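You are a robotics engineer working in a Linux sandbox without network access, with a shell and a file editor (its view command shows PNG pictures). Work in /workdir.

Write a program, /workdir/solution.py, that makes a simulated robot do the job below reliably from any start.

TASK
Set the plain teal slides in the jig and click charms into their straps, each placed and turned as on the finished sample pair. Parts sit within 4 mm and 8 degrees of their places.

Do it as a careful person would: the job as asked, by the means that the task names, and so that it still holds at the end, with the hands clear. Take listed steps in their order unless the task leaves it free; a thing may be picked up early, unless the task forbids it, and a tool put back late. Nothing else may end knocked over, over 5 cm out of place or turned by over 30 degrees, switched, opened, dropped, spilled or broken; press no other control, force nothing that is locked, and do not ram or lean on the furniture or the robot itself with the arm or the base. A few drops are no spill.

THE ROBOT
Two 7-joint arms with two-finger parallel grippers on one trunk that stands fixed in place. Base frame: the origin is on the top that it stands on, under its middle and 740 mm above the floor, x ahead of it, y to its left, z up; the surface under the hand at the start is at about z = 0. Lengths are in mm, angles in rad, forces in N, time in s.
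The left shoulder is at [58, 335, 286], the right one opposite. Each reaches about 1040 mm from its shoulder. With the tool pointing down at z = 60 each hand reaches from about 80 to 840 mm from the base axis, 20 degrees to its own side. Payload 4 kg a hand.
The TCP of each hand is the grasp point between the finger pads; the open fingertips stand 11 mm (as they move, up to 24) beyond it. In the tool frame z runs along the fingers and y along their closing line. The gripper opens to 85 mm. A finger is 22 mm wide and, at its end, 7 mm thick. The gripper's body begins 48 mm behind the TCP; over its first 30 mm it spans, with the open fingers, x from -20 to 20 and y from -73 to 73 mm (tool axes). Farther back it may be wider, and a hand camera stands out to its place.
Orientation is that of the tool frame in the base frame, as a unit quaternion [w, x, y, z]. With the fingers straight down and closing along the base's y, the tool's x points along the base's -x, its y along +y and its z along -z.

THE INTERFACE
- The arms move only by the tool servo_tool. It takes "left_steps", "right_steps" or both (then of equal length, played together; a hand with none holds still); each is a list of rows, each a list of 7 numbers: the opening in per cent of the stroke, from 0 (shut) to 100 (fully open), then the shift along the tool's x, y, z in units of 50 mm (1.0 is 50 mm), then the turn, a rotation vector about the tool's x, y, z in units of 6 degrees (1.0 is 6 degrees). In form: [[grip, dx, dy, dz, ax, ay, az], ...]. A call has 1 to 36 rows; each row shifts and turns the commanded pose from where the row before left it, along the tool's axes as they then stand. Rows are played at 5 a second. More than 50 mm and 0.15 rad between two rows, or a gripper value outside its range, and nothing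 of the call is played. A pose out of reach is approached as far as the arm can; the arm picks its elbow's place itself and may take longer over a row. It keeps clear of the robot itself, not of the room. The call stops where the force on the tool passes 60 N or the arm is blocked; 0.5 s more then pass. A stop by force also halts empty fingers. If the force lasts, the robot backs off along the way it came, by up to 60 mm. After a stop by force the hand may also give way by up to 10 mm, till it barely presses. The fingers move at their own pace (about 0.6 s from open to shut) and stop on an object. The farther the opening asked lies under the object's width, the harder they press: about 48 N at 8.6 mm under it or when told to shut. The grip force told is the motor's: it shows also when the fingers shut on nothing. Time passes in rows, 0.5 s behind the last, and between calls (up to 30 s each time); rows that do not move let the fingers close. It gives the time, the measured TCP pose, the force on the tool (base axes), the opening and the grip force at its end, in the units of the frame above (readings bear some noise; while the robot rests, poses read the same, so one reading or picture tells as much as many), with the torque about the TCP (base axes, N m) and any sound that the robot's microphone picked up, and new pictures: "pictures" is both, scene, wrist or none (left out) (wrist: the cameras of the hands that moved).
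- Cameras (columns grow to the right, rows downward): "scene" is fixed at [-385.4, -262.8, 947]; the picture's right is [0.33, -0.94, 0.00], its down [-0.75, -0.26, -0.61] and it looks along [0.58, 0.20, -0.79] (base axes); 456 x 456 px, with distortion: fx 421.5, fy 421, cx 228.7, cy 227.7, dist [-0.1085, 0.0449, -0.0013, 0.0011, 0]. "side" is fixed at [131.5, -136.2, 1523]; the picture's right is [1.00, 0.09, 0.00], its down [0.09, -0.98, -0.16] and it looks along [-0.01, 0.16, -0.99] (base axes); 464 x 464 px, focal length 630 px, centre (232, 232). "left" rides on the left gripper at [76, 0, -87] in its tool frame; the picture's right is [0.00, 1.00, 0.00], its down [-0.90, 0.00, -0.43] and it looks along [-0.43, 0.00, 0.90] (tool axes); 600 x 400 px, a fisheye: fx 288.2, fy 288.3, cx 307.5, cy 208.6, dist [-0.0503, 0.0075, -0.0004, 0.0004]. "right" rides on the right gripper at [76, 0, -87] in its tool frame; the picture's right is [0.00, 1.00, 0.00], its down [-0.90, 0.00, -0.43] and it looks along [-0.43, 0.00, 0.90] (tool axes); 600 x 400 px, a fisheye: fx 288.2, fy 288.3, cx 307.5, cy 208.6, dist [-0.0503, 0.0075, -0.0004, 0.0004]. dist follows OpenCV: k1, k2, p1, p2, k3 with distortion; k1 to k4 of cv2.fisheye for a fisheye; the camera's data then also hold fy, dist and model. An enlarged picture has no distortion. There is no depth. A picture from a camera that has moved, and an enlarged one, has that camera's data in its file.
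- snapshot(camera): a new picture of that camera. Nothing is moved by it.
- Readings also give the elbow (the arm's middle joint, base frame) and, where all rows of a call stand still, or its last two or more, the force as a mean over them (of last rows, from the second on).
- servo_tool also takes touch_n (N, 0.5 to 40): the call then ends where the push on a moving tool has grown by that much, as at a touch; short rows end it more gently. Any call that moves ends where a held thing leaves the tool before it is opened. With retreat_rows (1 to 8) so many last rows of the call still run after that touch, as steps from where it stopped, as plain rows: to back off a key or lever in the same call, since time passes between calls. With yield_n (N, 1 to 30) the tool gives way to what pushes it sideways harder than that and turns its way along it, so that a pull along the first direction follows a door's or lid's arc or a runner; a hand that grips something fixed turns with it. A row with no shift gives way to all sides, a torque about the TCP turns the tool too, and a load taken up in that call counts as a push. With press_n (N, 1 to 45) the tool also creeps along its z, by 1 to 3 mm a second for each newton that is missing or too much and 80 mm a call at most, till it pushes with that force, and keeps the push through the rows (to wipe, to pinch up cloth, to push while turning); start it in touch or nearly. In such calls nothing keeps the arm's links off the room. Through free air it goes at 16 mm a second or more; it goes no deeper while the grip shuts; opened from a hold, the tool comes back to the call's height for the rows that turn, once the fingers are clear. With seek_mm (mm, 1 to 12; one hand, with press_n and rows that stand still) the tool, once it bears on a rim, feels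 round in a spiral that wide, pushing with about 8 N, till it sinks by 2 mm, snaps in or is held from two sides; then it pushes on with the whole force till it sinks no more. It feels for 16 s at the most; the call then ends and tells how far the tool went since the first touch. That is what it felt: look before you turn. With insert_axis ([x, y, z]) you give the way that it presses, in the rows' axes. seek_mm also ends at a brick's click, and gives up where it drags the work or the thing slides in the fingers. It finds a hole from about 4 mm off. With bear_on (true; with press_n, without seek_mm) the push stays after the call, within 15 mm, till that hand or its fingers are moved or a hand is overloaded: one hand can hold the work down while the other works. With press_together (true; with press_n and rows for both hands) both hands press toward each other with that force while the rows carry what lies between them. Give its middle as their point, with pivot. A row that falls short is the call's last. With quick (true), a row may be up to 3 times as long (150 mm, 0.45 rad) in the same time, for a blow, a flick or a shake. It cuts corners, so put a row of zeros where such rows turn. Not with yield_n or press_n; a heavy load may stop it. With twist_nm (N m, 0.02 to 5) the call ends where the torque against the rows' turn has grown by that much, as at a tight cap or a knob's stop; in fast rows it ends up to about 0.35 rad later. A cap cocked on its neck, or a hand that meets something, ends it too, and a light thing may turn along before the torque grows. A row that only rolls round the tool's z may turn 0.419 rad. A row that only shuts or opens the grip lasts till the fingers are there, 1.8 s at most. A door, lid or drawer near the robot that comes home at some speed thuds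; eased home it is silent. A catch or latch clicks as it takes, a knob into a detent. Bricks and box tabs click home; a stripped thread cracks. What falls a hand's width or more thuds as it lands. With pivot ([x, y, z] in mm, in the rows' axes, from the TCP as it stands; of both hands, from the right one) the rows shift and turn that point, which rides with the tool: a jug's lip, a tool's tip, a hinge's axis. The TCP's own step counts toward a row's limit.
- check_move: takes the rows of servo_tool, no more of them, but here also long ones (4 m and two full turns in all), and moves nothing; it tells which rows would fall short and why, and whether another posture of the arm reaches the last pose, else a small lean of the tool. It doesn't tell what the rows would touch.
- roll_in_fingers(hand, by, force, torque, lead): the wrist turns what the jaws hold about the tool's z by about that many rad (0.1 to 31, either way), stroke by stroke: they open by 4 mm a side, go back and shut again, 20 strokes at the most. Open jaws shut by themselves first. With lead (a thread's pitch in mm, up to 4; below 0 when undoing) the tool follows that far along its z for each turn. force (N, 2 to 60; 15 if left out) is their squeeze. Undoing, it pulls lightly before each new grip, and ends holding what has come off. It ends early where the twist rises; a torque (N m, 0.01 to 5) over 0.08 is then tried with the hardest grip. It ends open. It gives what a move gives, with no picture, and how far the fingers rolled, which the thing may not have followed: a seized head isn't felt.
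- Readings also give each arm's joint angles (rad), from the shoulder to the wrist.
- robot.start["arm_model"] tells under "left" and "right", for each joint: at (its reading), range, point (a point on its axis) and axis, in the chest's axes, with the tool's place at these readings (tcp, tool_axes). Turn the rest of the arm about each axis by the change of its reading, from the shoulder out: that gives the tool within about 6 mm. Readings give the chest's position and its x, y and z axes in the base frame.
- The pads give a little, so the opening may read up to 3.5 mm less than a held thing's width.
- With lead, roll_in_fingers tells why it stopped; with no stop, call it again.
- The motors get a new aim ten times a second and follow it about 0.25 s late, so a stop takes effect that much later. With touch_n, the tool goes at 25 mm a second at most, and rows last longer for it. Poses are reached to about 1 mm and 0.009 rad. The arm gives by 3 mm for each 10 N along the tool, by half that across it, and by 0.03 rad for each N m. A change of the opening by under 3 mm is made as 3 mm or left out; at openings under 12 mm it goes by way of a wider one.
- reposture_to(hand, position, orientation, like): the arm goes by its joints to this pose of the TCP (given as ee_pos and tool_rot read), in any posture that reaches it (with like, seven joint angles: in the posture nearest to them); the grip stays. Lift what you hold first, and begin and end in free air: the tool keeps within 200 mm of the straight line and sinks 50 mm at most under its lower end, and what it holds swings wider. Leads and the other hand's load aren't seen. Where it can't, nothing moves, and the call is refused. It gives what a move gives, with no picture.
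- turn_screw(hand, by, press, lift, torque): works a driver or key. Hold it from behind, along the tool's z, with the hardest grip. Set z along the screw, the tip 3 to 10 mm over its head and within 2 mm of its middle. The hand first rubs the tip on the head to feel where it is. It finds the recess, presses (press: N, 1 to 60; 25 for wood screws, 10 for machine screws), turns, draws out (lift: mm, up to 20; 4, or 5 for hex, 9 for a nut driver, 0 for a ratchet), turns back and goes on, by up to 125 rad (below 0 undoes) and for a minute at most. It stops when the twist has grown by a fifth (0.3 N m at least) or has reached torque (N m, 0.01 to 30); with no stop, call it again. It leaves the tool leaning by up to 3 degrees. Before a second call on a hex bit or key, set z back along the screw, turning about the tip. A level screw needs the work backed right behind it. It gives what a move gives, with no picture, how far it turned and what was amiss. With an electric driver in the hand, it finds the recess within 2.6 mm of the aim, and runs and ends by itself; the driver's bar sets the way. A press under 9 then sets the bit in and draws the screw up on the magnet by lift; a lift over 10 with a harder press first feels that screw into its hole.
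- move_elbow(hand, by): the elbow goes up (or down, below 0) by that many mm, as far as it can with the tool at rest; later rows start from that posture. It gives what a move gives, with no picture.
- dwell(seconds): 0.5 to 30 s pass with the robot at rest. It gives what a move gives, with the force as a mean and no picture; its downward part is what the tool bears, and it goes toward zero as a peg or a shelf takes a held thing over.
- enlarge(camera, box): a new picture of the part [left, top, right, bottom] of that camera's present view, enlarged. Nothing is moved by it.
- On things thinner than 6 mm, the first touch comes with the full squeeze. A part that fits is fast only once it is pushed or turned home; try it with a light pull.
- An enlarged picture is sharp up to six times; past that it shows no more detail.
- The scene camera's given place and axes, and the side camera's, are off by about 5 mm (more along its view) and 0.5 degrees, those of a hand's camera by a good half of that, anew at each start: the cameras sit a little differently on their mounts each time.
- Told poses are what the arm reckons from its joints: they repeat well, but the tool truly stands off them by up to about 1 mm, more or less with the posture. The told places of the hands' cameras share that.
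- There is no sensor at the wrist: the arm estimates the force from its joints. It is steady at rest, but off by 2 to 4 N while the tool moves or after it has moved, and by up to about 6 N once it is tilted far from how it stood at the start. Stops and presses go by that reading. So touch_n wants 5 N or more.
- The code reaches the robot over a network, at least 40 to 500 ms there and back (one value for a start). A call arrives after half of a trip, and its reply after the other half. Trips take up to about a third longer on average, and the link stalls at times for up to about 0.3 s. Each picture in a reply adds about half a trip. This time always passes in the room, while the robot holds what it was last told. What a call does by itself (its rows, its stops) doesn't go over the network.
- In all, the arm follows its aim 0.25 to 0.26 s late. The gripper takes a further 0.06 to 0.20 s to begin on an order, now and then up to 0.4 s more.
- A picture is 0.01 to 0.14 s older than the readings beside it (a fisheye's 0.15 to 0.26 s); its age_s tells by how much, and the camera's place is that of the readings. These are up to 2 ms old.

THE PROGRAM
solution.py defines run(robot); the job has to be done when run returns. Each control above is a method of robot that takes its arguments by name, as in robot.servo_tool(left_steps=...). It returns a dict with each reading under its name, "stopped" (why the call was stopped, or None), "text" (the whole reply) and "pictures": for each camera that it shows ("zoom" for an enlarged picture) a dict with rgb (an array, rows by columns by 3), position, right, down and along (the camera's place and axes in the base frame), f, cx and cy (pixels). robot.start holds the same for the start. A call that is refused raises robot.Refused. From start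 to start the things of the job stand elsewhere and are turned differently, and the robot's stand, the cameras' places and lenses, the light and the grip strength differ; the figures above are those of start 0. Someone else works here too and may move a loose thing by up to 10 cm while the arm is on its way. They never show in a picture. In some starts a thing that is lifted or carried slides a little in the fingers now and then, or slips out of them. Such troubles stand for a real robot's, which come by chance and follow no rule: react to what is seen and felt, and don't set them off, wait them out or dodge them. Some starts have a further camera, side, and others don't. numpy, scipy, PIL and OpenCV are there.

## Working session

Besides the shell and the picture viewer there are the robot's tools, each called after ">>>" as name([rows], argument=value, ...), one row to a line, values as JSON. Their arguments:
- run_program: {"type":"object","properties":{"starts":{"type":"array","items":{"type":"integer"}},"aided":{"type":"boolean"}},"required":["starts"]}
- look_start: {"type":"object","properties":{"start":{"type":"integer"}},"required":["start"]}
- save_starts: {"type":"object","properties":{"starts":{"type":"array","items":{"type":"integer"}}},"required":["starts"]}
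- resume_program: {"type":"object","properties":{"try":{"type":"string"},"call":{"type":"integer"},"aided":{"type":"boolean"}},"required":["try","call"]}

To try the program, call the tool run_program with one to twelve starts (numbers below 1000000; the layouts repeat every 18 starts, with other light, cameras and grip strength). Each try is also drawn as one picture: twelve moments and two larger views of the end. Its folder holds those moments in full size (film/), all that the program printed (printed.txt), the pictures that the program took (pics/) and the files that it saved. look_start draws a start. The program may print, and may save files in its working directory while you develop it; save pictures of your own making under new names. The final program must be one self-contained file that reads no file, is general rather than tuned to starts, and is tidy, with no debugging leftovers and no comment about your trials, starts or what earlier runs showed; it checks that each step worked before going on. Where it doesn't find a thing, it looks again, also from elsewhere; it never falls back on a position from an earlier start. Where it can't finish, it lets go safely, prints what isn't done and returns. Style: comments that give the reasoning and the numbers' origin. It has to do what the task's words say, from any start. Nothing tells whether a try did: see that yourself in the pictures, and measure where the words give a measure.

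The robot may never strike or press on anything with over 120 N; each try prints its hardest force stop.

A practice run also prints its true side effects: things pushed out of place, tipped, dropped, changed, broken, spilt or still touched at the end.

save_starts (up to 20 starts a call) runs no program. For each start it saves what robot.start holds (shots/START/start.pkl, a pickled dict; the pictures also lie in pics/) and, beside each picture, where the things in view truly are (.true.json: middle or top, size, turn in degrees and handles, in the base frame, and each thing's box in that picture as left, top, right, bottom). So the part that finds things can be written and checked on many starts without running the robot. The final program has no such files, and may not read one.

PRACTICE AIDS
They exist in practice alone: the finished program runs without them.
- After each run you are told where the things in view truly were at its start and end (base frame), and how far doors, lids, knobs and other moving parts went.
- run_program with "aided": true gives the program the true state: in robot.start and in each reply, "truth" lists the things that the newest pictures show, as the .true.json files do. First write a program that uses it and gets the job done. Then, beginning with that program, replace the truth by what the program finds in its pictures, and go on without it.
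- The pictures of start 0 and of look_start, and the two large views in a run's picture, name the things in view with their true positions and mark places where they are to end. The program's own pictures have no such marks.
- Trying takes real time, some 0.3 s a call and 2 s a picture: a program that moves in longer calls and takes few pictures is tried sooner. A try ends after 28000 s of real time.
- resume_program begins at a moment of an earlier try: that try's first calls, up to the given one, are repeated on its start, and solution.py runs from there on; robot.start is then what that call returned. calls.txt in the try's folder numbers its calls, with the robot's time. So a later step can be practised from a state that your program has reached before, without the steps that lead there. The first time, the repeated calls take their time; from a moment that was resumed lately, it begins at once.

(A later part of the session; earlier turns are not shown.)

```bash
cd /workdir; cat dev/p4_motion.py
```

```text
# ---------------------------------------------------------------------------------------------
# The room and the arms.  The robot keeps clear of itself but not of the room, and it falls short
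# without a word at a joint's limit, so every move is first tried on a model.
# ---------------------------------------------------------------------------------------------

class Trouble(Exception):
    """A step did not work."""


class NoWay(Trouble):
    """An arm can't get to a pose; nothing has gone wrong so far."""


class Solid:
    """Something to keep clear of: a box in its own frame, unless distance is overridden."""

    riders = ()     # other solids that are fixed to it

    def __init__(self, pose, low, high):
        self.pose, self.low, self.high = pose, np.array(low, float), np.array(high, float)

    def distance(self, points):
        return box_distance(points, self.low, self.high)

    def distance_to(self, points, far=60.0):
        """Distance of points in the base frame; more than far is not reckoned."""
        middle = carry(self.pose, (self.low + self.high)[None] / 2)
        near = np.all(np.abs(points - middle) < np.abs(rot(self.pose)) @ (self.high - self.low) / 2 + far, 1)
        d = np.full(len(points), float(far))
        if near.any():
            d[near] = self.distance((points[near] - pos(self.pose)) @ rot(self.pose))
        return np.minimum(d, far)


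class Rod(Solid):
    """An upright or leaning cylinder between two points."""

    def __init__(self, start, end, radius):
        axis = np.subtract(end, start, dtype=float)
        lean = turn(np.cross(EZ, axis) + 1e-6 * EX, np.arccos(unit(axis)[2]))
        super().__init__(pose_of(lean, start), (-radius, -radius, 0), (radius, radius, norm(axis)))

    def distance(self, points):
        radial = np.column_stack([norm(points[:, :2]), np.zeros(len(points)), points[:, 2]])
        return box_distance(radial, self.low, self.high)


class Room:
    """All that stands on the table, whose top is at z = 0.

    What has not been looked at may be in the way.  So the hands keep above other work, except among
    the things that were found and where the table was seen to be bare; far from the jig they keep
    higher still; and the arms keep inside a fence round those things, short of any wall.
    """

    OTHER_WORK = 100.0      # a little over the sign, the tallest thing of this job
    TALL_WORK = 280.0       # a little over an instruction card
    WORKPLACE = 620.0       # the parts lie up to 550 mm from the jig, and a hand needs room beside them
    BORDER = 60.0           # room taken to be free round what was found
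    CELL = 10               # mm a cell on the map of the free table
    CELLS = np.moveaxis(np.mgrid[-400:1000:CELL, -1000:1000:CELL, :1], 0, -1)[:, :, 0]

    def __init__(self):
        self.solids = [Rod((0, 0, 0), (0, 0, 48), 56), Rod((0, 0, 0), (0, 0, 105), 42),    # post,
                       Solid(np.eye(4), (-115, -32, 70), (78, 32, 107)),                   # bracket
                       Rod((-6, 0, 100), (-144, 0, 731), 34)]                              # and mast
        self.middle = np.array([1e4, 1e4])                      # of the jig, once it is found
        self.found = np.array([[1e4, 1e4], [-1e4, -1e4]])       # low and high corner
        self.fence = np.array([[-300.0, -480], [640, 480]])     # the robot's own place
        self.free = np.zeros(self.CELLS.shape[:2], np.float32)  # how far each cell is inside the free table

    @staticmethod
    def widen(corners, points):
        corners[:] = (np.minimum(corners[0], points[:, :2].min(0) - Room.BORDER),
                      np.maximum(corners[1], points[:, :2].max(0) + Room.BORDER))

    def set_free(self, cells):
        self.free = self.CELL * cv2.distanceTransform(np.uint8(cells | (self.free > 0)), cv2.DIST_L2, 0)

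    def add(self, solid):
        self.solids.append(solid)
        for corners in (self.found, self.fence):
            self.widen(corners, carry(solid.pose, grid(*zip(solid.low, solid.high))))
        self.set_free(box_distance(self.CELLS[..., :2], *self.found) < 0)
        return solid

    def distance(self, points, without=(), far=50.0):
        """Distance of points from the nearest solid."""
        flat = np.asfortranarray(points.reshape(-1, 3))
        d = [solid.distance_to(flat, far) for solid in self.solids if solid not in without]
        return reduce(np.minimum, d).reshape(points.shape[:-1])

    def clearance(self, balls, without=(), enough=16.0):
        """The least room round each set of balls; a ball is [x, y, z, radius]."""
        x, y, z, radius = np.moveaxis(balls, -1, 0)
        (x0, y0), (x1, y1) = self.fence
        cell = np.moveaxis((balls[..., :2] - self.CELLS[0, 0, :2]) / self.CELL + 0.5, -1, 0).astype(int)
        free = self.free.take(np.ravel_multi_index(cell, self.free.shape, mode="clip"))
        other_work = np.where(free > 0, np.maximum(free, z - self.OTHER_WORK), z - self.OTHER_WORK)
        solids = self.distance(balls[..., :3], without, enough + radius.max())
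        return (reduce(np.minimum, (z, x - x0, x1 - x, y - y0, y1 - y, other_work, solids)) - radius).min(-1)

    def headroom(self, points):
        """How far each set of points keeps inside the workplace, or else above all other work."""
        xy, z = points[..., :2], points[..., 2]
        return reduce(np.maximum, (self.WORKPLACE - norm(xy - self.middle), -box_distance(xy, *self.found),
                                   z - self.TALL_WORK)).min(-1)


def carry_balls(T, balls):
    points = carry(T, balls[:, :3])
    return np.concatenate([points, np.broadcast_to(balls[:, 3:], points.shape[:-1] + (1,))], -1)


def gripper_distance(points, gap):
    """Distance of points in a tool's frame from its hand."""
    return np.min([Rod((0, 0, -230), (0, 0, -102), 40).distance_to(points, 200)]
                  + [box_distance(points, *box) for box in gripper_boxes(gap)], 0)


def euler_zyz(M):
    return (np.arctan2(M[:, 1, 2], M[:, 0, 2]), np.arccos(np.clip(M[:, 2, 2], -1, 1)),
            np.arctan2(M[:, 2, 1], -M[:, 2, 0]))


class Arm:
    """Kinematics of a ball-hinge-ball arm that points straight up when all joints read zero."""

    def __init__(self, model, chest):
        self.at = np.array(model["at"])
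        self.low, self.high = np.transpose(model["range"])
        # Tighter limits keep the ball joints from winding up; a stretched elbow is weak and inexact.
        self.low[1:5], self.high[[2, 4]] = (0, -1.8, 0.3, -2.2), (1.8, 2.2)
        self.axis = unit(np.array(model["axis"]) @ rot(chest).T)
        self.point = carry(chest, np.array(model["point"]))
        axes = Rotation.from_matrix(np.transpose(model["tool_axes"])).as_matrix()
        self.tool = chest @ pose_of(axes, model["tcp"])
        tool, axis, point = (x[0] for x in self.forward(np.zeros((1, 7))))
        self.upright, self.sign = rot(tool), np.sign(axis[range(7), [2, 1, 2, 1, 2, 1, 2]])
        self.shoulder = np.r_[point[0, :2], point[1, 2]]
        self.upper, self.fore, self.wrist = np.diff([*point[1::2, 2], tool[2, 3]])

    def forward(self, q):
        """For rows of joint angles: the tool's pose, the joints' axes and points on these."""
        R = turn(self.axis, q - self.at)
        T = pose_of(R, self.point - np.einsum("njab,jb->nja", R, self.point))
        for i in range(1, 7):
            T[:, i] = T[:, i - 1] @ T[:, i]
        axes, points = (np.einsum("njab,jb->nja", rot(T), v) for v in (self.axis, self.point))
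        return T[:, 6] @ self.tool, axes, points + pos(T)

    def settle(self, q, goals, steps):
        """Goes to the goals by the least joint motion, as the robot does between two rows.

        Also returns whether they were reached.
        """
        for _ in range(steps):
            tool, axes, points = self.forward(q)
            error = np.hstack([(pos(goals) - pos(tool)) / 300, rotvec(rot(goals) @ np.swapaxes(rot(tool), 1, 2))])
            J = np.concatenate([np.cross(axes, pos(tool)[:, None] - points) / 300, axes], 2)
            damped = np.swapaxes(J, 1, 2) @ J + 1e-4 * np.eye(6)
            q = q + (J @ np.linalg.solve(damped, error[..., None]))[..., 0]
        return q, np.abs(error).max(1) < 3e-3

    def slack(self, q):
        """How far (rad) the joints are from their limits."""
        return np.minimum(q - self.low, self.high - q).min(1)

    def posture(self, goals, twist=0.0):
        """Joint angles with the elbow at its highest place, and their slack.

        The wrist can make each turn in two ways.  It takes the one in which the forearm's twist is
        nearer to the given one.
        """
        span = pos(goals) - goals[:, :3, 2] * self.wrist - self.shoulder
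        d, u = norm(span), unit(span)
        out = unit(EZ - u * u[:, 2:])
        a, b = self.upper, self.fore
        rise = np.arccos(np.clip((a * a + d * d - b * b) / (2 * a * d), -1, 0.999))[:, None]
        bend = np.arccos(np.clip((d * d - a * a - b * b) / (2 * a * b), -1, 0.999))
        z, y = u * np.cos(rise) + out * np.sin(rise), np.cross(out, u)
        upper = np.stack([np.cross(y, z), y, z], 2)
        wrist = np.swapaxes(upper @ turn(EY, bend), 1, 2) @ rot(goals) @ self.upright.T
        azimuth = np.arctan2(u[:, 1], u[:, 0])
        q = np.column_stack([azimuth, np.arccos(u[:, 2]) - rise[:, 0], 0 * d, bend, *euler_zyz(wrist)]) * self.sign
        q, reached = self.settle(q, goals, 4)
        both = wrap(np.array([q, q * (1, 1, 1, 1, 1, -1, 1) + (0, 0, 0, 0, np.pi, 0, np.pi)]))
        slack = np.where(reached, [self.slack(way) for way in both], -1)
        pick = (np.abs(both[..., 4] - twist) + 9 * (slack < 0)).argmin(0), np.arange(len(q))
        return both[pick], slack[pick]

    def follow(self, q, path):
        """The present posture and those that the arm will take, as far as it can keep to a path."""
        postures, least = [q], min(0.03, self.slack(q[None])[0] - 0.005)
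        for goal in path:
            q, reached = self.settle(postures[-1][None], goal[None], 4)
            if not reached[0] or self.slack(q)[0] < least:
                break
            postures.append(q[0])
        return np.array(postures)

    def joints(self, q):
        """Where the shoulder, elbow, wrist and flange are."""
        tool, axes, _ = self.forward(q)
        elbow = self.shoulder + axes[:, 2] * self.sign[2] * self.upper
        wrist, flange = (pos(tool) - tool[:, :3, 2] * back for back in (self.wrist, 190))
        return np.stack([np.broadcast_to(self.shoulder, elbow.shape), elbow, wrist, flange], 1)

    def links(self, q):
        """Balls that cover the arm down to its flange; the links are about 100 mm thick.

        The farther the elbow has drifted aside, the less exactly its way can be foreseen.
        """
        joints = self.joints(q)
        s = np.linspace(0, 1, 8)[:, None, None, None]
        centres = np.swapaxes(joints[:, :-1] * (1 - s) + joints[:, 1:] * s, 0, 1)
        radii = np.broadcast_to(np.array([[60], [52], [48]]), centres.shape[:-1] + (1,))
        balls = np.concatenate([centres, radii], -1)
        balls[:, -1, 0, 3] += 22 * np.abs(q[:, 2])
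        return balls.reshape(len(q), -1, 4)


def between(start, goal, s):
    swing = from_rotvec(s * rotvec(rot(goal) @ rot(start).T))
    return pose_of(swing @ rot(start), pos(start) + s * (pos(goal) - pos(start)))


def straight(start, goal, step):
    """Poses along a straight line, one per row; rows may take 50 mm and 0.15 rad at the most."""
    off = inv(start) @ goal
    n = max(1, int(np.ceil(max(norm(pos(off)) / step, norm(rotvec(rot(off))) / 0.1))))
    return between(start, goal, np.arange(1, n + 1)[:, None] / n)


def spaced(poses, step, twist):
    """A curved path cut into even rows."""
    swing = norm(rotvec(rot(poses[1:]) @ rot(inv(poses[:-1]))))
    run = np.r_[0, np.cumsum(np.maximum(norm(np.diff(pos(poses), axis=0)) / step, swing / twist) + 1e-6)]
    s = np.linspace(0, run[-1], int(np.ceil(run[-1])) + 1)[1:]
    places = np.column_stack([np.interp(s, run, c) for c in pos(poses).T])
    return pose_of(Slerp(run, Rotation.from_matrix(rot(poses)))(s).as_matrix(), places)


class Link:
    """The robot, its newest readings, and how many charms it has heard snap in and not pop out."""

    def __init__(self, robot):
        self.robot, self.state, self.snaps = robot, dict(robot.start), 0

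    def call(self, control, **arguments):
        try:
            reply = getattr(self.robot, control)(**arguments)
        except self.robot.Refused as refusal:
            raise Trouble(f"{control} was refused: {refusal}") from None
        self.state.update(reply)
        heard = " ".join(re.findall(r"heard:(.*)", reply["text"]))
        self.snaps += heard.count("snap") + heard.count("click") - heard.count("pop")
        return reply


class Hand(Solid):
    """One arm with its gripper and camera."""

    def __init__(self, link, room, name):
        self.link, self.room, self.name = link, room, name
        start = link.state
        chest = pose_of(Rotation.from_matrix(np.transpose(start["chest axes"])).as_matrix(),
                        start["chest position"])
        self.arm = Arm(start["arm_model"][name], chest)
        # Parked, the arm stands tall with the hand hanging down, so that the other can pass under it.
        self.berths = np.array([(0, 0.25, 0, 0.6, 0, 1.8, roll) for roll in np.arange(-2, 2.1, 0.5)])
        shoulder, elbow = self.arm.joints(self.berths)[0, :2]
        self.stand = [Rod(shoulder * (1, 1, 0), shoulder + 45 * EZ, 47), Rod(shoulder, elbow, 60)]
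        self.low, self.high = np.array([(-56, -76, -230), (98, 76, 25)])
        self.aim, self.opening = self.pose, STROKE      # as last commanded
        self.load, self.grasp = None, None      # what it holds, and that thing's pose in the tool
        self.width = 0.0                        # of that thing, between the fingers
        self.lens = link.call("snapshot", camera=name)["pictures"][name]
        self.mount = inv(self.pose) @ camera_pose(self.lens)
        self.mount_error, self.mount_fit = np.eye(4), 0.6   # a poorer fit could be chance
        room.solids += [self, *self.stand]
        room.widen(room.fence, np.vstack([carry(self.pose, gripper_skin(STROKE)[:, :3]),
                                          *(self.arm.joints(self.q[None])[0] + y * EY for y in (-30, 30))]))

    def read(self, what):
        return np.array(self.link.state[f"{self.name}_{what}"], float)

    @property
    def pose(self):
        return pose_of(Rotation.from_quat(np.roll(self.read("tool_rot"), -1)).as_matrix(),
                       self.read("ee_pos"))

    @property
    def q(self):
        return self.read("joint angles")

    @property
    def gap(self):
        return float(self.read("finger_gap"))

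    @property
    def holding(self):
        """The motor's force also shows when the fingers have shut on nothing."""
        return self.gap > 2 and self.read("gripper_force") > 3

    def distance(self, points):
        return gripper_distance(points, self.gap)

    def distance_to(self, points, far=60.0):
        balls = self.arm.links(self.q[None])[0]
        return np.minimum(super().distance_to(points, far), (cdist(points, balls[:, :3]) - balls[:, 3]).min(1))

    # ---- trying a move on the model

    @property
    def cargo(self):
        return (self.load, *self.load.riders) if self.load else ()

    def clearance(self, poses, without=()):
        """Room round the hand and its load at each of these poses."""
        balls = gripper_skin(round(self.gap))
        if self.load and self.load not in without:
            balls = np.vstack([balls, at_height(carry(self.grasp, self.load.skin), 0)])
        balls = carry_balls(poses, balls)
        return np.minimum(self.room.clearance(balls, (self, *self.cargo, *without)), self.room.headroom(balls))

    def arm_clearance(self, postures, without=()):
        return self.room.clearance(self.arm.links(postures), (self, *self.stand, *self.cargo, *without))

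    def postures(self, goals, without=()):
        """For each goal the arm's posture, and its slack; that is -1 if the arm has no room."""
        q, slack = self.arm.posture(goals)
        return q, np.where(self.arm_clearance(q, without) > 10, slack, -1)

    def rows(self, path):
        """A path as rows for servo_tool: steps from the commanded pose, in the tool's own axes."""
        poses = np.concatenate([[self.aim], path])
        steps = inv(poses[:-1]) @ poses[1:]
        return np.column_stack([np.full(len(path), 100 * self.opening / STROKE),
                                pos(steps) / 50, deg(rotvec(rot(steps))) / 6]).tolist()

    def foresee(self, path):
        """The postures on a path, as far as the arm can follow it clear of the room."""
        postures = self.arm.follow(self.q, path)
        room = self.arm_clearance(postures)
        return postures[1:np.argmax(np.r_[room < min(0, room[0] - 1), True])]

    def allowed(self, path):
        """Whether the robot itself finds nothing against a path."""
        rows = self.rows(path[::-(len(path) // 36 + 1)][::-1])
        return "fall short" not in self.link.call("check_move", **{f"{self.name}_steps": rows})["text"]

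    def routes(self, goal, posture):
        """Paths to a pose on which the hand and its load stay clear, the lowest first.

        The tool turns as it would if the joints went evenly to the given posture, so that none
        of them is asked to pass its limit.  Near either end it may follow its own axis.
        """
        start, s = self.aim, np.linspace(0, 1, 21)[:, None]
        swing = self.arm.forward(self.q + s * (posture - self.q))[0]
        swing[0], swing[-1] = start, goal
        margin = min(12, self.clearance(np.array([start, goal])).min() - 1)
        for back, floor in product((0, 70), (0, 60, 90, 130, 180, 260, 340)):
            ends = swing @ shift(0, 0, -back)
            for places in (pos(ends[0]) + s * (pos(ends[-1]) - pos(ends[0])), pos(ends)):
                if 0 < floor < places[:, 2].min():
                    continue
                lifted = pose_of(rot(swing), np.maximum(places, (-np.inf, -np.inf, floor)))
                poses = np.concatenate([[start, ends[0]], lifted, [ends[-1], goal]])
                if self.clearance(spaced(poses, 20, 0.1)).min() > margin:
                    yield spaced(poses, 40, 0.125)

    def leg(self, goal):
        """A whole path to a pose, or else the part of one that gets the joints nearest; or None."""
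        parts, (posture,) = [], self.arm.posture(goal[None], self.q[4] / 2)[0]
        for path in self.routes(goal, posture):
            postures = self.foresee(path)
            if len(postures) == len(path) and self.allowed(path):
                return path
            if n := len(postures) * 2 // 3:
                parts.append((norm(postures[n - 1] - posture), path[:n]))
        for left, part in sorted(parts, key=lambda item: item[0])[:4]:
            if left < norm(self.q - posture) - 0.15 and self.allowed(part):
                return part
        return None

    # ---- moving

    def play(self, path, rest=0, **options):
        """Takes the tool through poses, one per row, and returns why it stopped, if it did.

        Rows count from the commanded pose, which isn't told.  The tool comes to rest about half
        a millimetre beside it, differently each time, so one reading corrects it only in part.
        """
        rows, moves = self.rows([*path, *[path[-1]] * rest]), not np.allclose(path[-1], self.aim)
        for first in range(0, len(rows), 36):
            steps = {f"{self.name}_steps": rows[first:first + 36]}
            stopped = self.link.call("servo_tool", **steps, **options)["stopped"]
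            if stopped:
                break
        if stopped or "press_n" in options or (moves and self.error(path[-1]) > 3):
            self.aim = self.pose
        elif moves:
            self.aim = between(path[-1], self.pose, 0.3)
        if self.load:
            self.load.pose = self.pose @ self.grasp
            if self.gap < 2 or ("the held thing left" in str(stopped) and not self.holding):
                self.load = None
                raise Trouble(f"something slipped out of the {self.name} hand")
        return stopped

    def error(self, goal):
        """How far off a pose the tool is, in mm; a turn counts as at 50 mm from its axis."""
        off = inv(goal) @ self.pose
        return max(norm(pos(off)), 50 * norm(rotvec(rot(off))))

    def go_straight(self, goal, step=20.0):
        """A short move through free air."""
        stopped = self.play(straight(self.aim, goal, step), rest=1)
        if stopped or self.error(goal) > 5:
            raise Trouble(f"the {self.name} hand fell short ({stopped})")

    def feel_to(self, goal, force=8):
        """A slow move that ends at a touch; returns how far short of the goal that was.

        8 N is twice the error of the force reading on the move.
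        """
        self.play(straight(self.aim, goal, 3), rest=1, touch_n=force)
        return self.error(goal)

    def set_opening(self, opening):
        """Foam that gives between the fingers can end the call early; then it is repeated."""
        self.opening = float(np.clip(opening, 0, STROKE))
        if self.play(self.aim[None], rest=3):
            self.play(self.aim[None], rest=3)

    def let_go(self):
        self.load = None
        self.set_opening(max(self.width, self.gap) + SPARE)

    def raise_elbow(self):
        """Turning the tool makes the elbow drift aside; this brings it back on top."""
        top = self.arm.posture(self.pose[None])[0]
        drop = np.diff(self.arm.joints(np.vstack([self.q, top]))[:, 1, 2])[0]
        if drop > 8 and self.arm_clearance(top)[0] > 0:
            self.link.call("move_elbow", hand=self.name, by=float(drop))
            self.aim = self.pose

    def head_for(self, goal):
        """Goes to a pose, in several legs if the elbow would drift into something; False if stuck."""
        for _ in range(4):
            if (path := self.leg(goal)) is None:
                break
            stopped = self.play(path, rest=1)
            if stopped or self.error(path[-1]) > 6:
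                raise Trouble(f"the {self.name} hand did not get there ({stopped})")
            self.raise_elbow()
            if np.allclose(path[-1], goal, atol=0.01):
                return True
        return False

    def travel(self, goal):
        """Goes to a pose in free air; if need be, by way of an easy posture over the table."""
        (posture,), (slack,) = self.arm.posture(goal[None])
        if slack < 0.035 or self.arm_clearance(posture[None])[0] < 5:
            note("unreachable", pos(goal), goal[:3, 2], posture, slack, self.arm_clearance(posture[None]))
            raise NoWay(f"the {self.name} hand can't reach a pose")
        if self.head_for(goal):
            return
        halfway = (self.q + posture) / 2
        for bends, roll in product([(np.clip(halfway[0], 0.2, 0.9), 0.4, 0, 1.8, 0, 0.95),      # low, on the way
                                    (np.clip(self.q[0], 0.2, 1.3), 0.25, 0, 1.3, 0, 1.55)],     # high, on the spot
                                   np.clip([self.q[6], halfway[6], posture[6]], -2.3, 2.3)):
            easy = np.array([(*bends, roll)])
            tool = self.arm.forward(easy)[0]
            if min(self.clearance(tool), self.arm_clearance(easy)) > 10:
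                if self.head_for(tool[0]) and self.head_for(goal):
                    return
        raise NoWay(f"the {self.name} hand finds no way")

    @property
    def parked(self):
        return norm(pos(self.pose) - pos(self.arm.forward(self.berths)[0][0])) < 20

    def unwind(self, posture):
        """An arm may start with its shoulder turned over, which only a move by the joints undoes."""
        way = np.linspace(self.q, posture, 20)
        tools = self.arm.forward(way)[0]
        if min(self.clearance(tools).min(), self.arm_clearance(way).min()) > 5:
            self.link.call("reposture_to", hand=self.name, position=pos(tools[-1]).tolist(), like=posture.tolist(),
                           orientation=np.roll(Rotation.from_matrix(rot(tools[-1])).as_quat(), 1).tolist())
            self.aim = self.pose

    def park(self):
        cost = np.abs(self.berths[:, 6] - self.q[6]) + 0.9 * np.abs(self.berths[:, 6])
        for posture in self.berths[np.argsort(cost)[:4]]:
            with suppress(Trouble):
                if self.q[1] < 0:
                    self.unwind(posture)
                if not self.parked:
                    self.travel(self.arm.forward(posture[None])[0][0])

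    # ---- seeing

    def enlarge(self, point, radius):
        """An enlarged picture of a ball that is given in the tool frame."""
        local = carry(inv(self.mount), point[None])[0]
        angle = np.arctan2(norm(local[:2]), local[2])
        bent = angle * np.polyval([*self.lens["dist"][::-1], 1], angle ** 2)
        centre = unit(local[:2]) * bent * self.lens["f"] + (self.lens["cx"], self.lens["cy"])
        half = max(8, self.lens["f"] * np.arctan(radius / norm(local)))
        size = np.array(self.lens["rgb"].shape[1::-1])
        box = np.r_[np.clip(centre - half, 0, size - 16), np.clip(centre + half, 16, size)]
        return self.link.call("enlarge", camera=self.name,
                              box=[int(x) for x in box])["pictures"]["zoom"]

    def look(self, point, radius):
        picture = self.enlarge(carry(inv(self.pose), point[None])[0], radius)
        return View(picture, camera_pose(picture) @ self.mount_error)

    def viewpoints(self, point, radius, distance, others=()):
        """Tool poses that show a ball from that distance, the handiest first.

        They look from at least 27 degrees beside the other views, and keep the hand above whatever
        has not been found yet.  The fingers begin 14 degrees
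        under the picture's middle, and the picture ends 36 degrees above it.
        """
        half = deg(np.arctan(radius / distance))
        offs = rad([-10] if half > 15 else [half - 31, -8, 16 - half])
        rays = turn(EX, -offs) @ EZ @ rot(self.mount).T
        leans = [np.eye(3)] + [turn((*axis, 0), rad(lean)) for lean in (20, 40) for axis in circle(1, n=8)]
        yaws = turn(EZ, yaw_of(self.pose @ pose_of(DOWN)) + np.arange(12) * np.pi / 6)
        R = np.repeat((np.array(leans)[:, None] @ yaws @ DOWN).reshape(-1, 3, 3), len(rays), 0)
        sight = (R @ np.resize(rays, (len(R), 3))[..., None])[..., 0]
        poses = pose_of(R, point - sight * distance - R @ pos(self.mount))
        q, slack = self.postures(poses)
        cost = np.where(slack > 0.2, 0.5 * np.abs(q - self.q).sum(1) + 3 * np.arccos(-sight[:, 2]), np.inf)
        cost[carry(poses, gripper_boxes(STROKE)[:, 1])[..., 2].min(1) < Room.OTHER_WORK] = np.inf
        for view in others:
            cost[sight @ unit(point - view.eye) > np.cos(rad(27))] = np.inf
        steps = np.arange(radius + 20, distance, 12.0)
        leeway = np.where(steps < 85, 1, 12)    # at its end, the line of sight may go down between two straps
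        for i in np.argsort(cost)[:np.isfinite(cost).sum()]:
            skin = carry_balls(poses[i], gripper_skin(STROKE))
            if (np.all(self.room.distance(point - sight[i] * steps[:, None], (self,)) > leeway)
                    and self.clearance(poses[i]) > 13 and skin[:, 2].min() > Room.OTHER_WORK):
                yield poses[i]

    def inspect(self, point, radius, distance, others=()):
        """Goes where a ball can be seen, and takes an enlarged picture of it."""
        if self.opening < STROKE and not self.load:
            self.set_opening(STROKE)
        for farther in (1, 1.35):
            for pose in islice(self.viewpoints(point, radius, distance * farther, others), 3):
                with suppress(Trouble):
                    self.travel(pose)
                    return self.look(point, radius)
        raise Trouble(f"the {self.name} hand finds no place to look from")

    def calibrate(self):
        """Finds where the camera really sits; True if that is beyond doubt.

        The pads' distance is known best when they are at their stop.
        """
        if self.gap < STROKE - 1:
            self.set_opening(STROKE)
        picture = self.enlarge(np.array([5, 0, -6.0]), 56)
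        error, share = mount_error(View(picture, inv(self.pose) @ camera_pose(picture)), STROKE)
        if share > self.mount_fit:
            self.mount_error, self.mount_fit = error, share
        return share > 0.85
```

```bash
cd /workdir; cat dev/p5_things.py dev/p6_survey.py; cat /tmp/s1.py; cat dev/ld.py
```

```text
# ---------------------------------------------------------------------------------------------
# The things of the job: their bulk, and the edges that they show
# ---------------------------------------------------------------------------------------------

MAT = 3.0       # thickness of the mat under the sample pair


def rectangle(x, y):
    return np.array([(x, y), (-x, y), (-x, -y), (x, -y)])


def rings(centres, radius):
    return edges_of([at_height(circle(radius), 0) + centre for centre in centres], 0.8)


class Charm(Solid):
    STANDOFF = 32.0     # from this far back the camera sees it between the fingertips
    SQUEEZES = (0,)     # the openings that are asked for, until the fingers press firmly

    def __init__(self, shape, pose):
        super().__init__(pose, (-13, -13, -PEG), (13, 13, HEAD + EMBLEM))
        self.shape, self.skin = shape, shape.skin
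        self.distance, self.edges = shape.distance, shape.edges
        self.name, self.snapped = f"{shape.name} charm", False


class Slide(Solid):
    FEET = {1: "LEFT", -1: "RIGHT"}     # by side: the sign of y in the jig's frame
    FOOTBED, LIP = 21.0, 28.0
    STANDOFF = 60.0     # the fingertips stop above the strap, wherever that may have been moved
    SQUEEZES = (66, 46)     # 2 mm under its waist; where the foam gives, 46 mm makes 7 to 12 N
    RINGS = rings(HOLES - EZ, HOLE_RADIUS)      # the holes' borders show a little under the top
    STRAP = edges_of([at_height([(x, -28), (x, 28)], STRAP_TOP - 1) for x in STRAP_ENDS], 2, closed=False)

    def __init__(self, pose, side=1, finished=False):
        super().__init__(pose, (-108, -44, 0), (108, 44, STRAP_TOP))
        self.side, self.finished, self.name = side, finished, f"{self.FEET[side].lower()} slide"
        self.squash = 1.0       # a grip on the strap shortens it by this factor
        self.sole, heading = along(FOOT.border(SOLE) * (1, side), 3)
        self.outward = unit(heading[:, ::-1] * (side, -side))
        self.skin = np.vstack([at_height(self.sole[::4], z) for z in (0, self.LIP)])

    @property
    def leaning(self):
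        """One picture may suggest a tilt of up to 4 degrees where there is none."""
        return self.pose[2, 2] < np.cos(rad(5))

    def distance(self, points):
        inward = FOOT.distance(points[:, :2] * (1, self.side)) - SOLE
        top = np.where(inward < -12, self.FOOTBED, self.LIP)
        strap = box_distance(points, (STRAP_ENDS[0], -44, 0), (STRAP_ENDS[1], 44, STRAP_TOP))
        return np.minimum(np.maximum(inward, points[:, 2] - top), strap)

    def bears(self, charm):
        """Whether a charm lies on it, and not beside it."""
        x, y, _ = carry(inv(self.pose) @ charm.pose, MIDDLE[None])[0]
        return FOOT.distance(np.array([x, y * self.side])) < SOLE

    def edges(self, view, pose):
        """The sole's outline is its rounded lip, or its foot where the wall faces the camera."""
        eye = carry(inv(pose), view.eye[None])[0]
        facing = np.sum(self.outward * (eye[:2] - self.sole), 1) > 0
        sole = np.column_stack([self.sole, np.where(facing, 5, 23),
                                at_height(self.outward[:, ::-1] * (-1, 1), 0)])
        x_at_strap = sole[:, 0] + (eye[0] - sole[:, 0]) * (STRAP_TOP - sole[:, 2]) / (eye[2] - sole[:, 2])
        spans = np.sort([sole[:, 0], x_at_strap], 0)
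        shown = (spans[1] < STRAP_ENDS[0] - 5) | (spans[0] > STRAP_ENDS[1] + 5)
        holes = self.RINGS
        for socket in self.riders:
            holes = np.vstack([holes[norm(holes[:, :3] - pos(socket.places[0])) > 6], socket.face])
        e = np.vstack([holes, self.STRAP, sole[shown]])
        e[:, 0] += (1 - self.squash) * (np.mean(STRAP_ENDS) - e[:, 0])
        return e

    def read_foot(self, view):
        """The side, from the word printed across the heel; None if there is none."""
        heel = self.pose @ shift(-82.5, 0, self.FOOTBED)
        return next((side for side, word in self.FEET.items() if likeness(view, heel, word, (8, 32)) > 0.55), None)


class Jig(Solid):
    """A 9 mm board with a 5 mm rim round each pocket; x towards the toes."""

    TOP, RIM_TOP, RIM_WIDTH, POCKET = 9.0, 14.0, 7.0, 53.0

    def __init__(self, pose):
        super().__init__(pose, (-122, -120, 0), (122, 120, self.RIM_TOP))

    def rims(self, level):
        return [at_height((FOOT.border(level) + (0, self.POCKET)) * (1, side), self.RIM_TOP - 1)
                for side in Slide.FEET]

    def edges(self, *_):
        """The edges are bevelled, so they show a little inside the bulk."""
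        return edges_of([at_height(rectangle(121.3, 119.3), self.TOP), *self.rims(-0.7), *self.rims(-7.3)], 4)

    def pocket(self, side):
        """A slide's place; the rim leaves a little more room at the toes than at the heel."""
        return self.pose @ shift(-0.8, side * self.POCKET, self.TOP)

    def distance(self, points):
        xy = np.column_stack([points[:, 0], np.abs(points[:, 1]) - self.POCKET])
        rim = np.abs(FOOT.distance(xy) + self.RIM_WIDTH / 2) - self.RIM_WIDTH / 2
        return np.minimum(box_distance(points, self.low, (*self.high[:2], self.TOP)),
                          np.maximum(rim, points[:, 2] - self.RIM_TOP))


class Rack(Solid):
    """A block with ten holes, in which a charm stands upright."""

    TOP = 14.0
    HOLES = at_height(grid(np.arange(-100, 101, 50), (-25, 25)), TOP)
    RINGS = rings(HOLES, 3.6)

    def __init__(self, pose):
        super().__init__(pose, (-128, -55, 0), (128, 55, self.TOP))
        self.taken = np.zeros(len(self.HOLES), bool)    # holes that had a charm at first sight

    def edges(self, *_):
        return np.vstack([edges_of([at_height(rectangle(*self.high[:2]), self.TOP)], 4), self.RINGS])


class Sign(Solid):
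    """A card that leans back on two struts.  Its frame: origin under its word, x to the back."""

    WORD = pose_of(turn(EY, rad(-60)), (0, 0, 68))

    def __init__(self, pose):
        super().__init__(pose, (-42, -86, 0), (52, 86, 95))

    def distance(self, points):
        slopes = (points - (-42, 0, 0)) @ (-0.87, 0, 0.5), (points - (52, 0, 0)) @ (0.95, 0, 0.32)
        return np.maximum(super().distance(points), np.maximum(*slopes))

    def read(self, view):
        return likeness(view, self.pose @ self.WORD, "SAMPLE", (23, 130))


# ---------------------------------------------------------------------------------------------
# Finding things.  Colour and size suggest a place; a close look then has to confirm it.
# ---------------------------------------------------------------------------------------------

FINE, COARSE = 2, 4     # mm a cell, on the maps for charms and for larger things


def colour(hue=(-60, 300), saturation=(0, 1), brightness=(0.3, 9)):
    """A test for a range of colours, as View.hsv gives them."""
    return lambda *hsv: np.all([(low <= c) & (c <= high) for c, (low, high)
                                in zip(hsv, (hue, saturation, brightness))], 0)


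TABLE = colour(saturation=(0, 0.25), brightness=(0.55, 9))


def flower_like(hue, saturation, brightness):
    """A flower has just the table's colour.  Its yellow eye tells it best; else the shadow round it."""
    def around(image, radius):
        return np.array([np.roll(image, by, (0, 1)) for by in np.round(circle(radius / FINE, n=12)).astype(int)])

    white = TABLE(hue, saturation, brightness)
    eye = colour((20, 55), (0.5, 1), (0.45, 9))(hue, saturation, brightness) & (around(white, 7.5).mean(0) > 0.9)
    shadow = around(cv2.erode(brightness, np.ones((3, 3))), 12)
    depth = np.minimum(np.median(around(brightness, 6), 0) - np.sort(shadow, 0)[-3],
                       np.median(around(brightness, 20) - shadow, 0))
    shaded = np.clip(depth / 0.15, 0, 0.85) * (cv2.blur(np.float32(saturation < 0.25), (7, 7)) > 0.9)
    return cv2.dilate(np.maximum(eye, shaded * (around(white, 6).mean(0) > 0.9)), np.ones((5, 5)))


# How a thing looks from above: the colour, size and height of what stands out, the score that
# it usually gets, and how far that part is at least from any other thing.
Cue = namedtuple("Cue", "name test size z usual room")
CUES = {cue.name: cue for cue in (
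    Cue("jig", colour((25, 46), (0.22, 0.56)), (244, 240), Jig.TOP, 0.75, 40),
    Cue("rack", colour(saturation=(0, 0.3), brightness=(0.22, 0.6)), (256, 110), Rack.TOP, 0.9, 40),
    Cue("slide", colour((150, 200), (0.28, 1)), (216, 84), 30, 0.65, 25),
    Cue("sign", colour((-25, 15), (0.15, 1), (0.4, 9)), (124, 24), 68, 0.58, 40),
    Cue("heart", colour((-12, 9), (0.58, 1), (0.42, 9)), (16, 16), 10, 0.55, 3),
    Cue("flower", flower_like, (10, 10), 12, 1.0, 3),
    Cue("star", colour((36, 60), (0.56, 1)), (16, 16), 10, 0.4, 3),
    Cue("fish", colour((10, 29), (0.58, 1)), (14, 14), 10, 0.7, 3))}


@lru_cache(maxsize=None)
def matches(view, cue):
    """Rows [x, y, z, yaw, score], the best first.

    The score is the share of the cue's colour inside its size, less the share round it.
    """
    cell = FINE if cue.name in SHAPES else COARSE
    xs, ys = np.arange(-100, 900, cell), np.arange(-900, 900, cell)
    places = at_height(grid(xs, ys), cue.z)
    mask = cue.test(*view.hsv(places.reshape(len(xs), -1, 3))).astype(np.float32)
    half = np.array(cue.size) / 2
    n = int((norm(half) + 12) / cell)
    offsets = grid(*[np.arange(-n, n + 1) * cell] * 2)
    yaws, scores = rad(np.arange(0, 180, 6) if cell == COARSE else [0]), []
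    for yaw in yaws:
        d = box_distance(offsets @ turn(EZ, yaw)[:2, :2], -half, half).reshape(2 * n + 1, -1)
        inside, around = d <= 0, (d > 3) & (d < 12)
        scores.append(cv2.filter2D(mask, -1, inside / inside.sum() - around / around.sum()).ravel())
    rows = np.column_stack([places, yaws[np.argmax(scores, 0)], np.max(scores, 0) / cue.usual])
    rows = rows[rows[:, 4] > 0.25]
    return rows[np.argsort(-rows[:, 4])[:3000]]


# A close view may show no table to measure colours against, so these ranges allow for a cast.
BODIES = {"heart": colour((-18, 10), (0.45, 1), (0, 1)), "flower": colour(saturation=(0, 0.4), brightness=(0, 1)),
          "star": colour((33, 64), (0.45, 1), (0, 1)), "fish": colour((10, 33), (0.45, 1), (0, 1))}
EYE = colour((20, 62), (0.4, 1), (0, 1))


def coloured(shape, pose, view):
    """Whether a view shows a charm's colour inside its outline, and a flower's eye on its face."""
    def share(test, points):
        return test(*view.hsv(carry(pose, points)[None], white=255)).mean()

    facing = unit(view.eye - pos(pose)) @ pose[:3, 2] > 0.3
    if shape.name == "flower" and facing and share(EYE, shape.face(0.2)) < 0.5:
        return False
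    return share(BODIES[shape.name], shape.face(0.75) - MIDDLE) > 0.5


class Missing(Trouble):
    """A thing was looked for everywhere in vain."""


class Survey:
    """Looks for things with the hand cameras, and enters them in the room."""

    # Looks that together cover what the hands can reach; each shows 400 mm of the table.
    TILES = at_height(grid((110, 400, 690), np.arange(-600, 601, 300)), 0)

    def __init__(self, room, hands):
        self.room, self.hands = room, hands
        self.bases = []     # things that a charm may lie on; the jig comes first
        self.start_afresh()

    def start_afresh(self):
        """Once a thing has moved, the old pictures mislead."""
        self.views, self.refuted, self.tiles = [], {}, {}
        matches.cache_clear()

    def make_way(self, hand):
        for other in self.hands:
            if other is not hand and not other.load:
                other.park()

    def look(self, point, radius, distance, count=1, others=()):
        """Pictures of a ball from as many directions, by the hand that has it easier."""
        def effort(hand):
            return abs(norm((point - hand.arm.shoulder)[:2]) - 400) + 120 * hand.parked

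        for hand in sorted(self.hands, key=effort):
            with suppress(Trouble):
                self.make_way(hand)
                views = []
                for _ in range(count):
                    views.append(hand.inspect(point, radius, distance, [*others, *views]))
                return views
        raise Trouble("neither hand can look at a place")

    def scan(self, point, radius, distance, others=()):
        """A wide look that is kept for the search.  It also shows where the table is bare."""
        view, = self.look(point, radius, distance, others=others)
        self.views.append(view)
        self.room.set_free(TABLE(*view.hsv(Room.CELLS)))
        return view

    def unexplained(self, view, cue, rows):
        """The matches that no known thing accounts for, and their lines of sight from the top down."""
        sight = (view.eye - rows[:, :3]) / (view.eye[2] - cue.z)
        rays = rows[:, None, :3] + sight[:, None] * (np.arange(100, 9, -5) - cue.z)[:, None]
        bases = self.bases if cue.name in SHAPES else self.bases[:1] if cue.name == "slide" else ()
        free = self.room.distance(rays, (*self.hands, *bases)).min(1) > cue.room if len(rows) else []
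        return rows[free], rays[free]

    def suggest(self, cue, least, near, reach):
        """The best match in any view that is still open, as a point and a yaw; or None."""
        best, score = None, least
        for view in self.views:
            rows = matches(view, cue)
            rows = rows[(rows[:, 4] > score) & (norm(rows[:, :2] - near[:2]) < reach)]
            for point in self.refuted.setdefault(cue, []):
                rows = rows[norm(rows[:, :2] - point[:2]) > max(14, cue.size[0] / 2)]
            rows, rays = self.unexplained(view, cue, rows)
            if len(rows):
                point, (yaw, score) = rows[0, :3], rows[0, 3:]
                for base in self.bases if cue.name in SHAPES else ():   # it may lie on one of these
                    if (d := base.distance_to(rays[0])).min() < 1:
                        point = max(point, rays[0, np.argmax(d < 7)], key=lambda p: p[2])
                best = point, yaw
        return best

    def find(self, name, confirm, near):
        """Looks about until confirm(point, yaw) accepts a suggestion, and returns what that gives.

        It takes the nearest tiles one by one, less choosy with each, and then the first of them
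        again from other directions.
        """
        cue, order = CUES[name], np.argsort(norm(self.TILES - near))
        for step, tile in enumerate([*order[:9], *order[:4], None]):
            for _ in range(2 if step < 3 else 1):
                if spot := self.suggest(cue, max(0.35, 0.75 - 0.08 * step), near, 470 + 20 * step):
                    with suppress(Trouble):
                        return confirm(*spot)
                    self.refuted[cue].append(spot[0])
            if step == 8:
                self.refuted[cue] = []
            taken = self.tiles.setdefault(tile, [])
            if tile is not None and len(taken) <= step // 9:
                with suppress(Trouble):
                    taken.append(self.scan(self.TILES[tile], 200, 450, taken))
        raise Missing(f"no {name} is to be seen")

    def closer(self, name, point, others=()):
        """A close look at a large thing, and the best match in it."""
        cue = CUES[name]
        radius = max(140, norm(np.array(cue.size)) / 2 + 25)
        view = self.scan(point, radius, 2.2 * radius, others)
        rows = matches(view, cue)
        rows, _ = self.unexplained(view, cue, rows[norm(rows[:, :2] - point[:2]) < cue.size[0] / 2])
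        if not len(rows):
            raise Trouble(f"no {name} there")
        return view, rows[0]

    def fit_flat(self, name, edges, point, others=()):
        """The poses in which a large thing may stand there, on the table or on the jig."""
        view, match = self.closer(name, point, others)
        on_jig = name == "slide" and self.bases[0].distance_to(match[None, :3] * (1, 1, 0)) < 1
        return view, search_flat(edges, view, match[:3], Jig.TOP if on_jig else 0)

    def jig_at(self, point, _):
        """Other work has a jig too, but this one's rims are white."""
        jig = Jig(np.eye(4))
        view, ((jig.pose, share), *_) = self.fit_flat("jig", jig.edges, point)
        _, saturation, brightness = view.hsv(carry(jig.pose, np.array(jig.rims(-jig.RIM_WIDTH / 2))))
        if share < 0.6 or np.median(saturation) > 0.25 or np.median(brightness) < 0.55:
            raise Trouble("not the jig")
        self.bases.append(jig)
        self.room.middle = pos(jig.pose)[:2]
        return self.room.add(jig)

    def rack_at(self, point, _):
        rack = Rack(np.eye(4))
        view, ((rack.pose, share), *_) = self.fit_flat("rack", rack.edges, point)
        if share < 0.5 or not view.shows(carry(rack.pose, rack.edges()[:, :3])).all():
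            raise Trouble("not the rack")
        heads = carry(rack.pose, rack.HOLES + HEAD * EZ)[:, None] + at_height(circle(6), 0)
        _, saturation, brightness = view.hsv(heads)
        rack.taken = np.mean((saturation > 0.35) | (brightness > 0.75), 1) > 0.4
        self.bases.append(rack)
        return self.room.add(rack)

    def slide_at(self, point, _):
        """A slide is known by the word on its heel; a finished one has charms over its holes."""
        views = []
        for _ in range(2):      # a steep look may hide the word behind the strap or the lip
            view, fits = self.fit_flat("slide", Slide(np.eye(4)).edges, point, views)
            views.append(view)
            for pose, _ in fits:
                if side := Slide(pose).read_foot(view):
                    heads = carry(pose, HOLES + HEAD * EZ)[:, None] + at_height(circle(6), 0)
                    return self.room.add(Slide(pose, side, CUES["slide"].test(*view.hsv(heads)).mean() < 0.4))
        raise Trouble("not a slide")

    def sign_at(self, point, _):
        """Colour gives the red word's place, and its direction to about 10 degrees."""
        views = []
        for _ in range(2):      # one look may only graze the card
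            view, match = self.closer("sign", point, views)
            views.append(view)
            yaws = match[3] + rad(grid((-90, 90), np.arange(-12, 13, 2)).sum(1))
            sign = max(map(Sign, flat_pose(*match[:2], 0, yaws)), key=lambda sign: sign.read(view))
            note("sign", pos(sign.pose), deg(yaw_of(sign.pose)), sign.read(view))
            if sign.read(view) > 0.55:
                return self.room.add(sign)
        raise Trouble("not the sign")

    def settle(self, shape, pose, views):
        """Moves a charm along the views until it rests on something; also gives how unlikely that is.

        Two views tell its distance to about 2.5 mm.  The table's height is known to 0.5 mm, and
        the other things to 1.5 mm; a peg may be in one of their holes.
        """
        steps = np.arange(-5, 5.1, 0.5)
        poses = moved(pose, np.outer(steps, unit(sum(view.eye - pos(pose) for view in views))))
        skin = carry(poses, shape.skin)
        table, things = skin[..., 2].min(1) / 0.5, self.room.distance(skin, self.hands) / 1.5
        sunk = np.minimum(table, things[:, shape.skin[:, 2] >= 0].min(1)).clip(max=0)
        afloat = np.minimum(table, things.min(1)).clip(min=0)
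        cost = sunk ** 2 + afloat ** 2 + (steps / 2.5) ** 2
        cost[self.room.distance(carry(poses, MIDDLE[None]), self.hands)[:, 0] < 2] = np.inf     # known already
        return poses[np.argmin(cost)], cost.min()

    def charm_at(self, shape, point, _):
        """Two close views give a charm's pose.

        Colour puts its middle up to 12 mm off.  By chance, up to half of the edges find a match.
        """
        views, best, score = self.look(point, 32, 225, 2), None, 0.0
        for centre in point + at_height([(0, 0), *circle(9, n=5)], 0):
            for pose, share in search_charm(shape, views, centre):
                if share > max(0.55, score) and all(coloured(shape, pose, view) for view in views):
                    pose, cost = self.settle(shape, pose, views)
                    if cost < 6 and share - 0.03 * cost > score:
                        best, score = pose, share - 0.03 * cost
            if score > 0.9:     # seen edge-on, even a wrong turn may fit nearly this well
                break
        note("charm", shape.name, point, round(score, 2), *(() if best is None else (pos(best), best[:3, 2])))
        if best is None:
            raise Trouble(f"no {shape.name} there")
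        return self.room.add(Charm(shape, best))

    def read_strap(self, pose):
        """The charms in the holes of a slide with that pose; if one is unclear, from elsewhere."""
        def likeliest(hole, pair):
            return max(((share * all(coloured(shape, fit, view) for view in pair), Charm(shape, fit))
                        for shape in SHAPES.values()
                        for fit, share in search_charm(shape, pair, hole, upright=True)),
                       key=lambda option: option[0])

        holes, views, best, most = carry(pose, HOLES + MIDDLE), [], None, 0.55
        for _ in range(3):
            with suppress(Trouble):
                views += self.look(holes.mean(0), 46, 200, 2, views)
                shares, charms = zip(*(likeliest(hole, views[-2:]) for hole in holes))
                note("strap", np.array(shares) * 100, *charms)
                if min(shares) > most:
                    best, most = charms, min(shares)
            if most > 0.7:      # a fish that faces the wrong way can match 0.6 of its edges
                break
        if best is None:
            raise Trouble("the charms on a strap can't be made out")
        return best

    def read_sample(self, sample):
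        """For each hole: the charm's shape, and its pose on the slide."""
        charms = self.read_strap(moved(sample.pose, MAT * EZ))
        # The row of its charms tells the slide's turn better than its outline does.
        places = np.array([pos(self.room.add(charm).pose) for charm in charms])
        (xx, xy), (yx, yy) = (HOLES - HOLES.mean(0)).T[:2] @ places[:, :2]
        yaw = np.arctan2(xy - yx, xx + yy)
        note("sample", [(c.shape.name, round(float(deg(yaw_of(c.pose) - yaw)), 1)) for c in charms], deg(yaw))
        return [(charm.shape, flat_pose(*hole, yaw_of(charm.pose) - yaw))
                for charm, hole in zip(charms, HOLES)]
exec(open('/workdir/dev/ld.py').read())
S=load('/workdir/runs/039_start102/state_401_recover.pkl'); job=S['job']; P=job.planner; room=job.room
star=job.loose(SHAPES['star'])[0]; print(star.pose, room.fence, room.found)
for h in job.hands: print(h.name,h.arm.shoulder,h.q,h.parked)
_f=Planner.feasible
def feasible(self,found,thing):
    n=0; 
    for hold in found:
        tools = np.array(hold.places) @ hold.pose
        way_in = np.concatenate([tools, tools @ shift(0, 0, -thing.STANDOFF)])
        skin = carry_balls(way_in, gripper_skin(round(hold.width + SPARE)))
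        c=self.room.clearance(skin, (thing, *thing.riders, *self.hands), 1.0).min()
        if c>0:
            w=np.concatenate([way_in, moved(tools, LIFT * EZ)]); out=[]
            for h in self.hands:
                q,sl=h.arm.posture(w); out.append((sl.min().round(2),h.arm_clearance(q,self.hands).min().round(),q[0].round(2)))
            if out[1][0]>-0.3 or out[0][0]>0: print(tools[0,:3,2].round(2),tools[0,:3,0].round(1),out[0][:2],out[1])
    print(len(found))
    return _f(self,found,thing)
Planner.feasible=feasible
t=time.time(); print(P.holds(star,pinches(star),[star.pose])[:1],time.time()-t)
"""exec this: load(path) gives a dumped state (job, truth) with the current dev parts."""
import sys,pickle,time,os
os.environ['OMP_NUM_THREADS']=os.environ['OPENBLAS_NUM_THREADS']='1'
for p in 'p1_geom p2_parts p3_vision p4_motion p5_things p6_survey p7_plan p8_job'.split():
    exec(compile(open(f'/workdir/dev/{p}.py').read(),f'/workdir/dev/{p}.py','exec'))
np.set_printoptions(precision=2,suppress=True,linewidth=200)
def note(*a): print(*[getattr(x,'name',type(x).__name__) if isinstance(x,Solid) else x for x in a])
def keep(*a): pass
class Loader(pickle.Unpickler):
    def persistent_load(self,p):
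        k,n=p
        return {'cls':lambda:globals()[n],'shape':lambda:SHAPES[n],'cue':lambda:CUES[n]}.get(k,lambda:None)()
def load(path): return Loader(open(path,'rb')).load()
```

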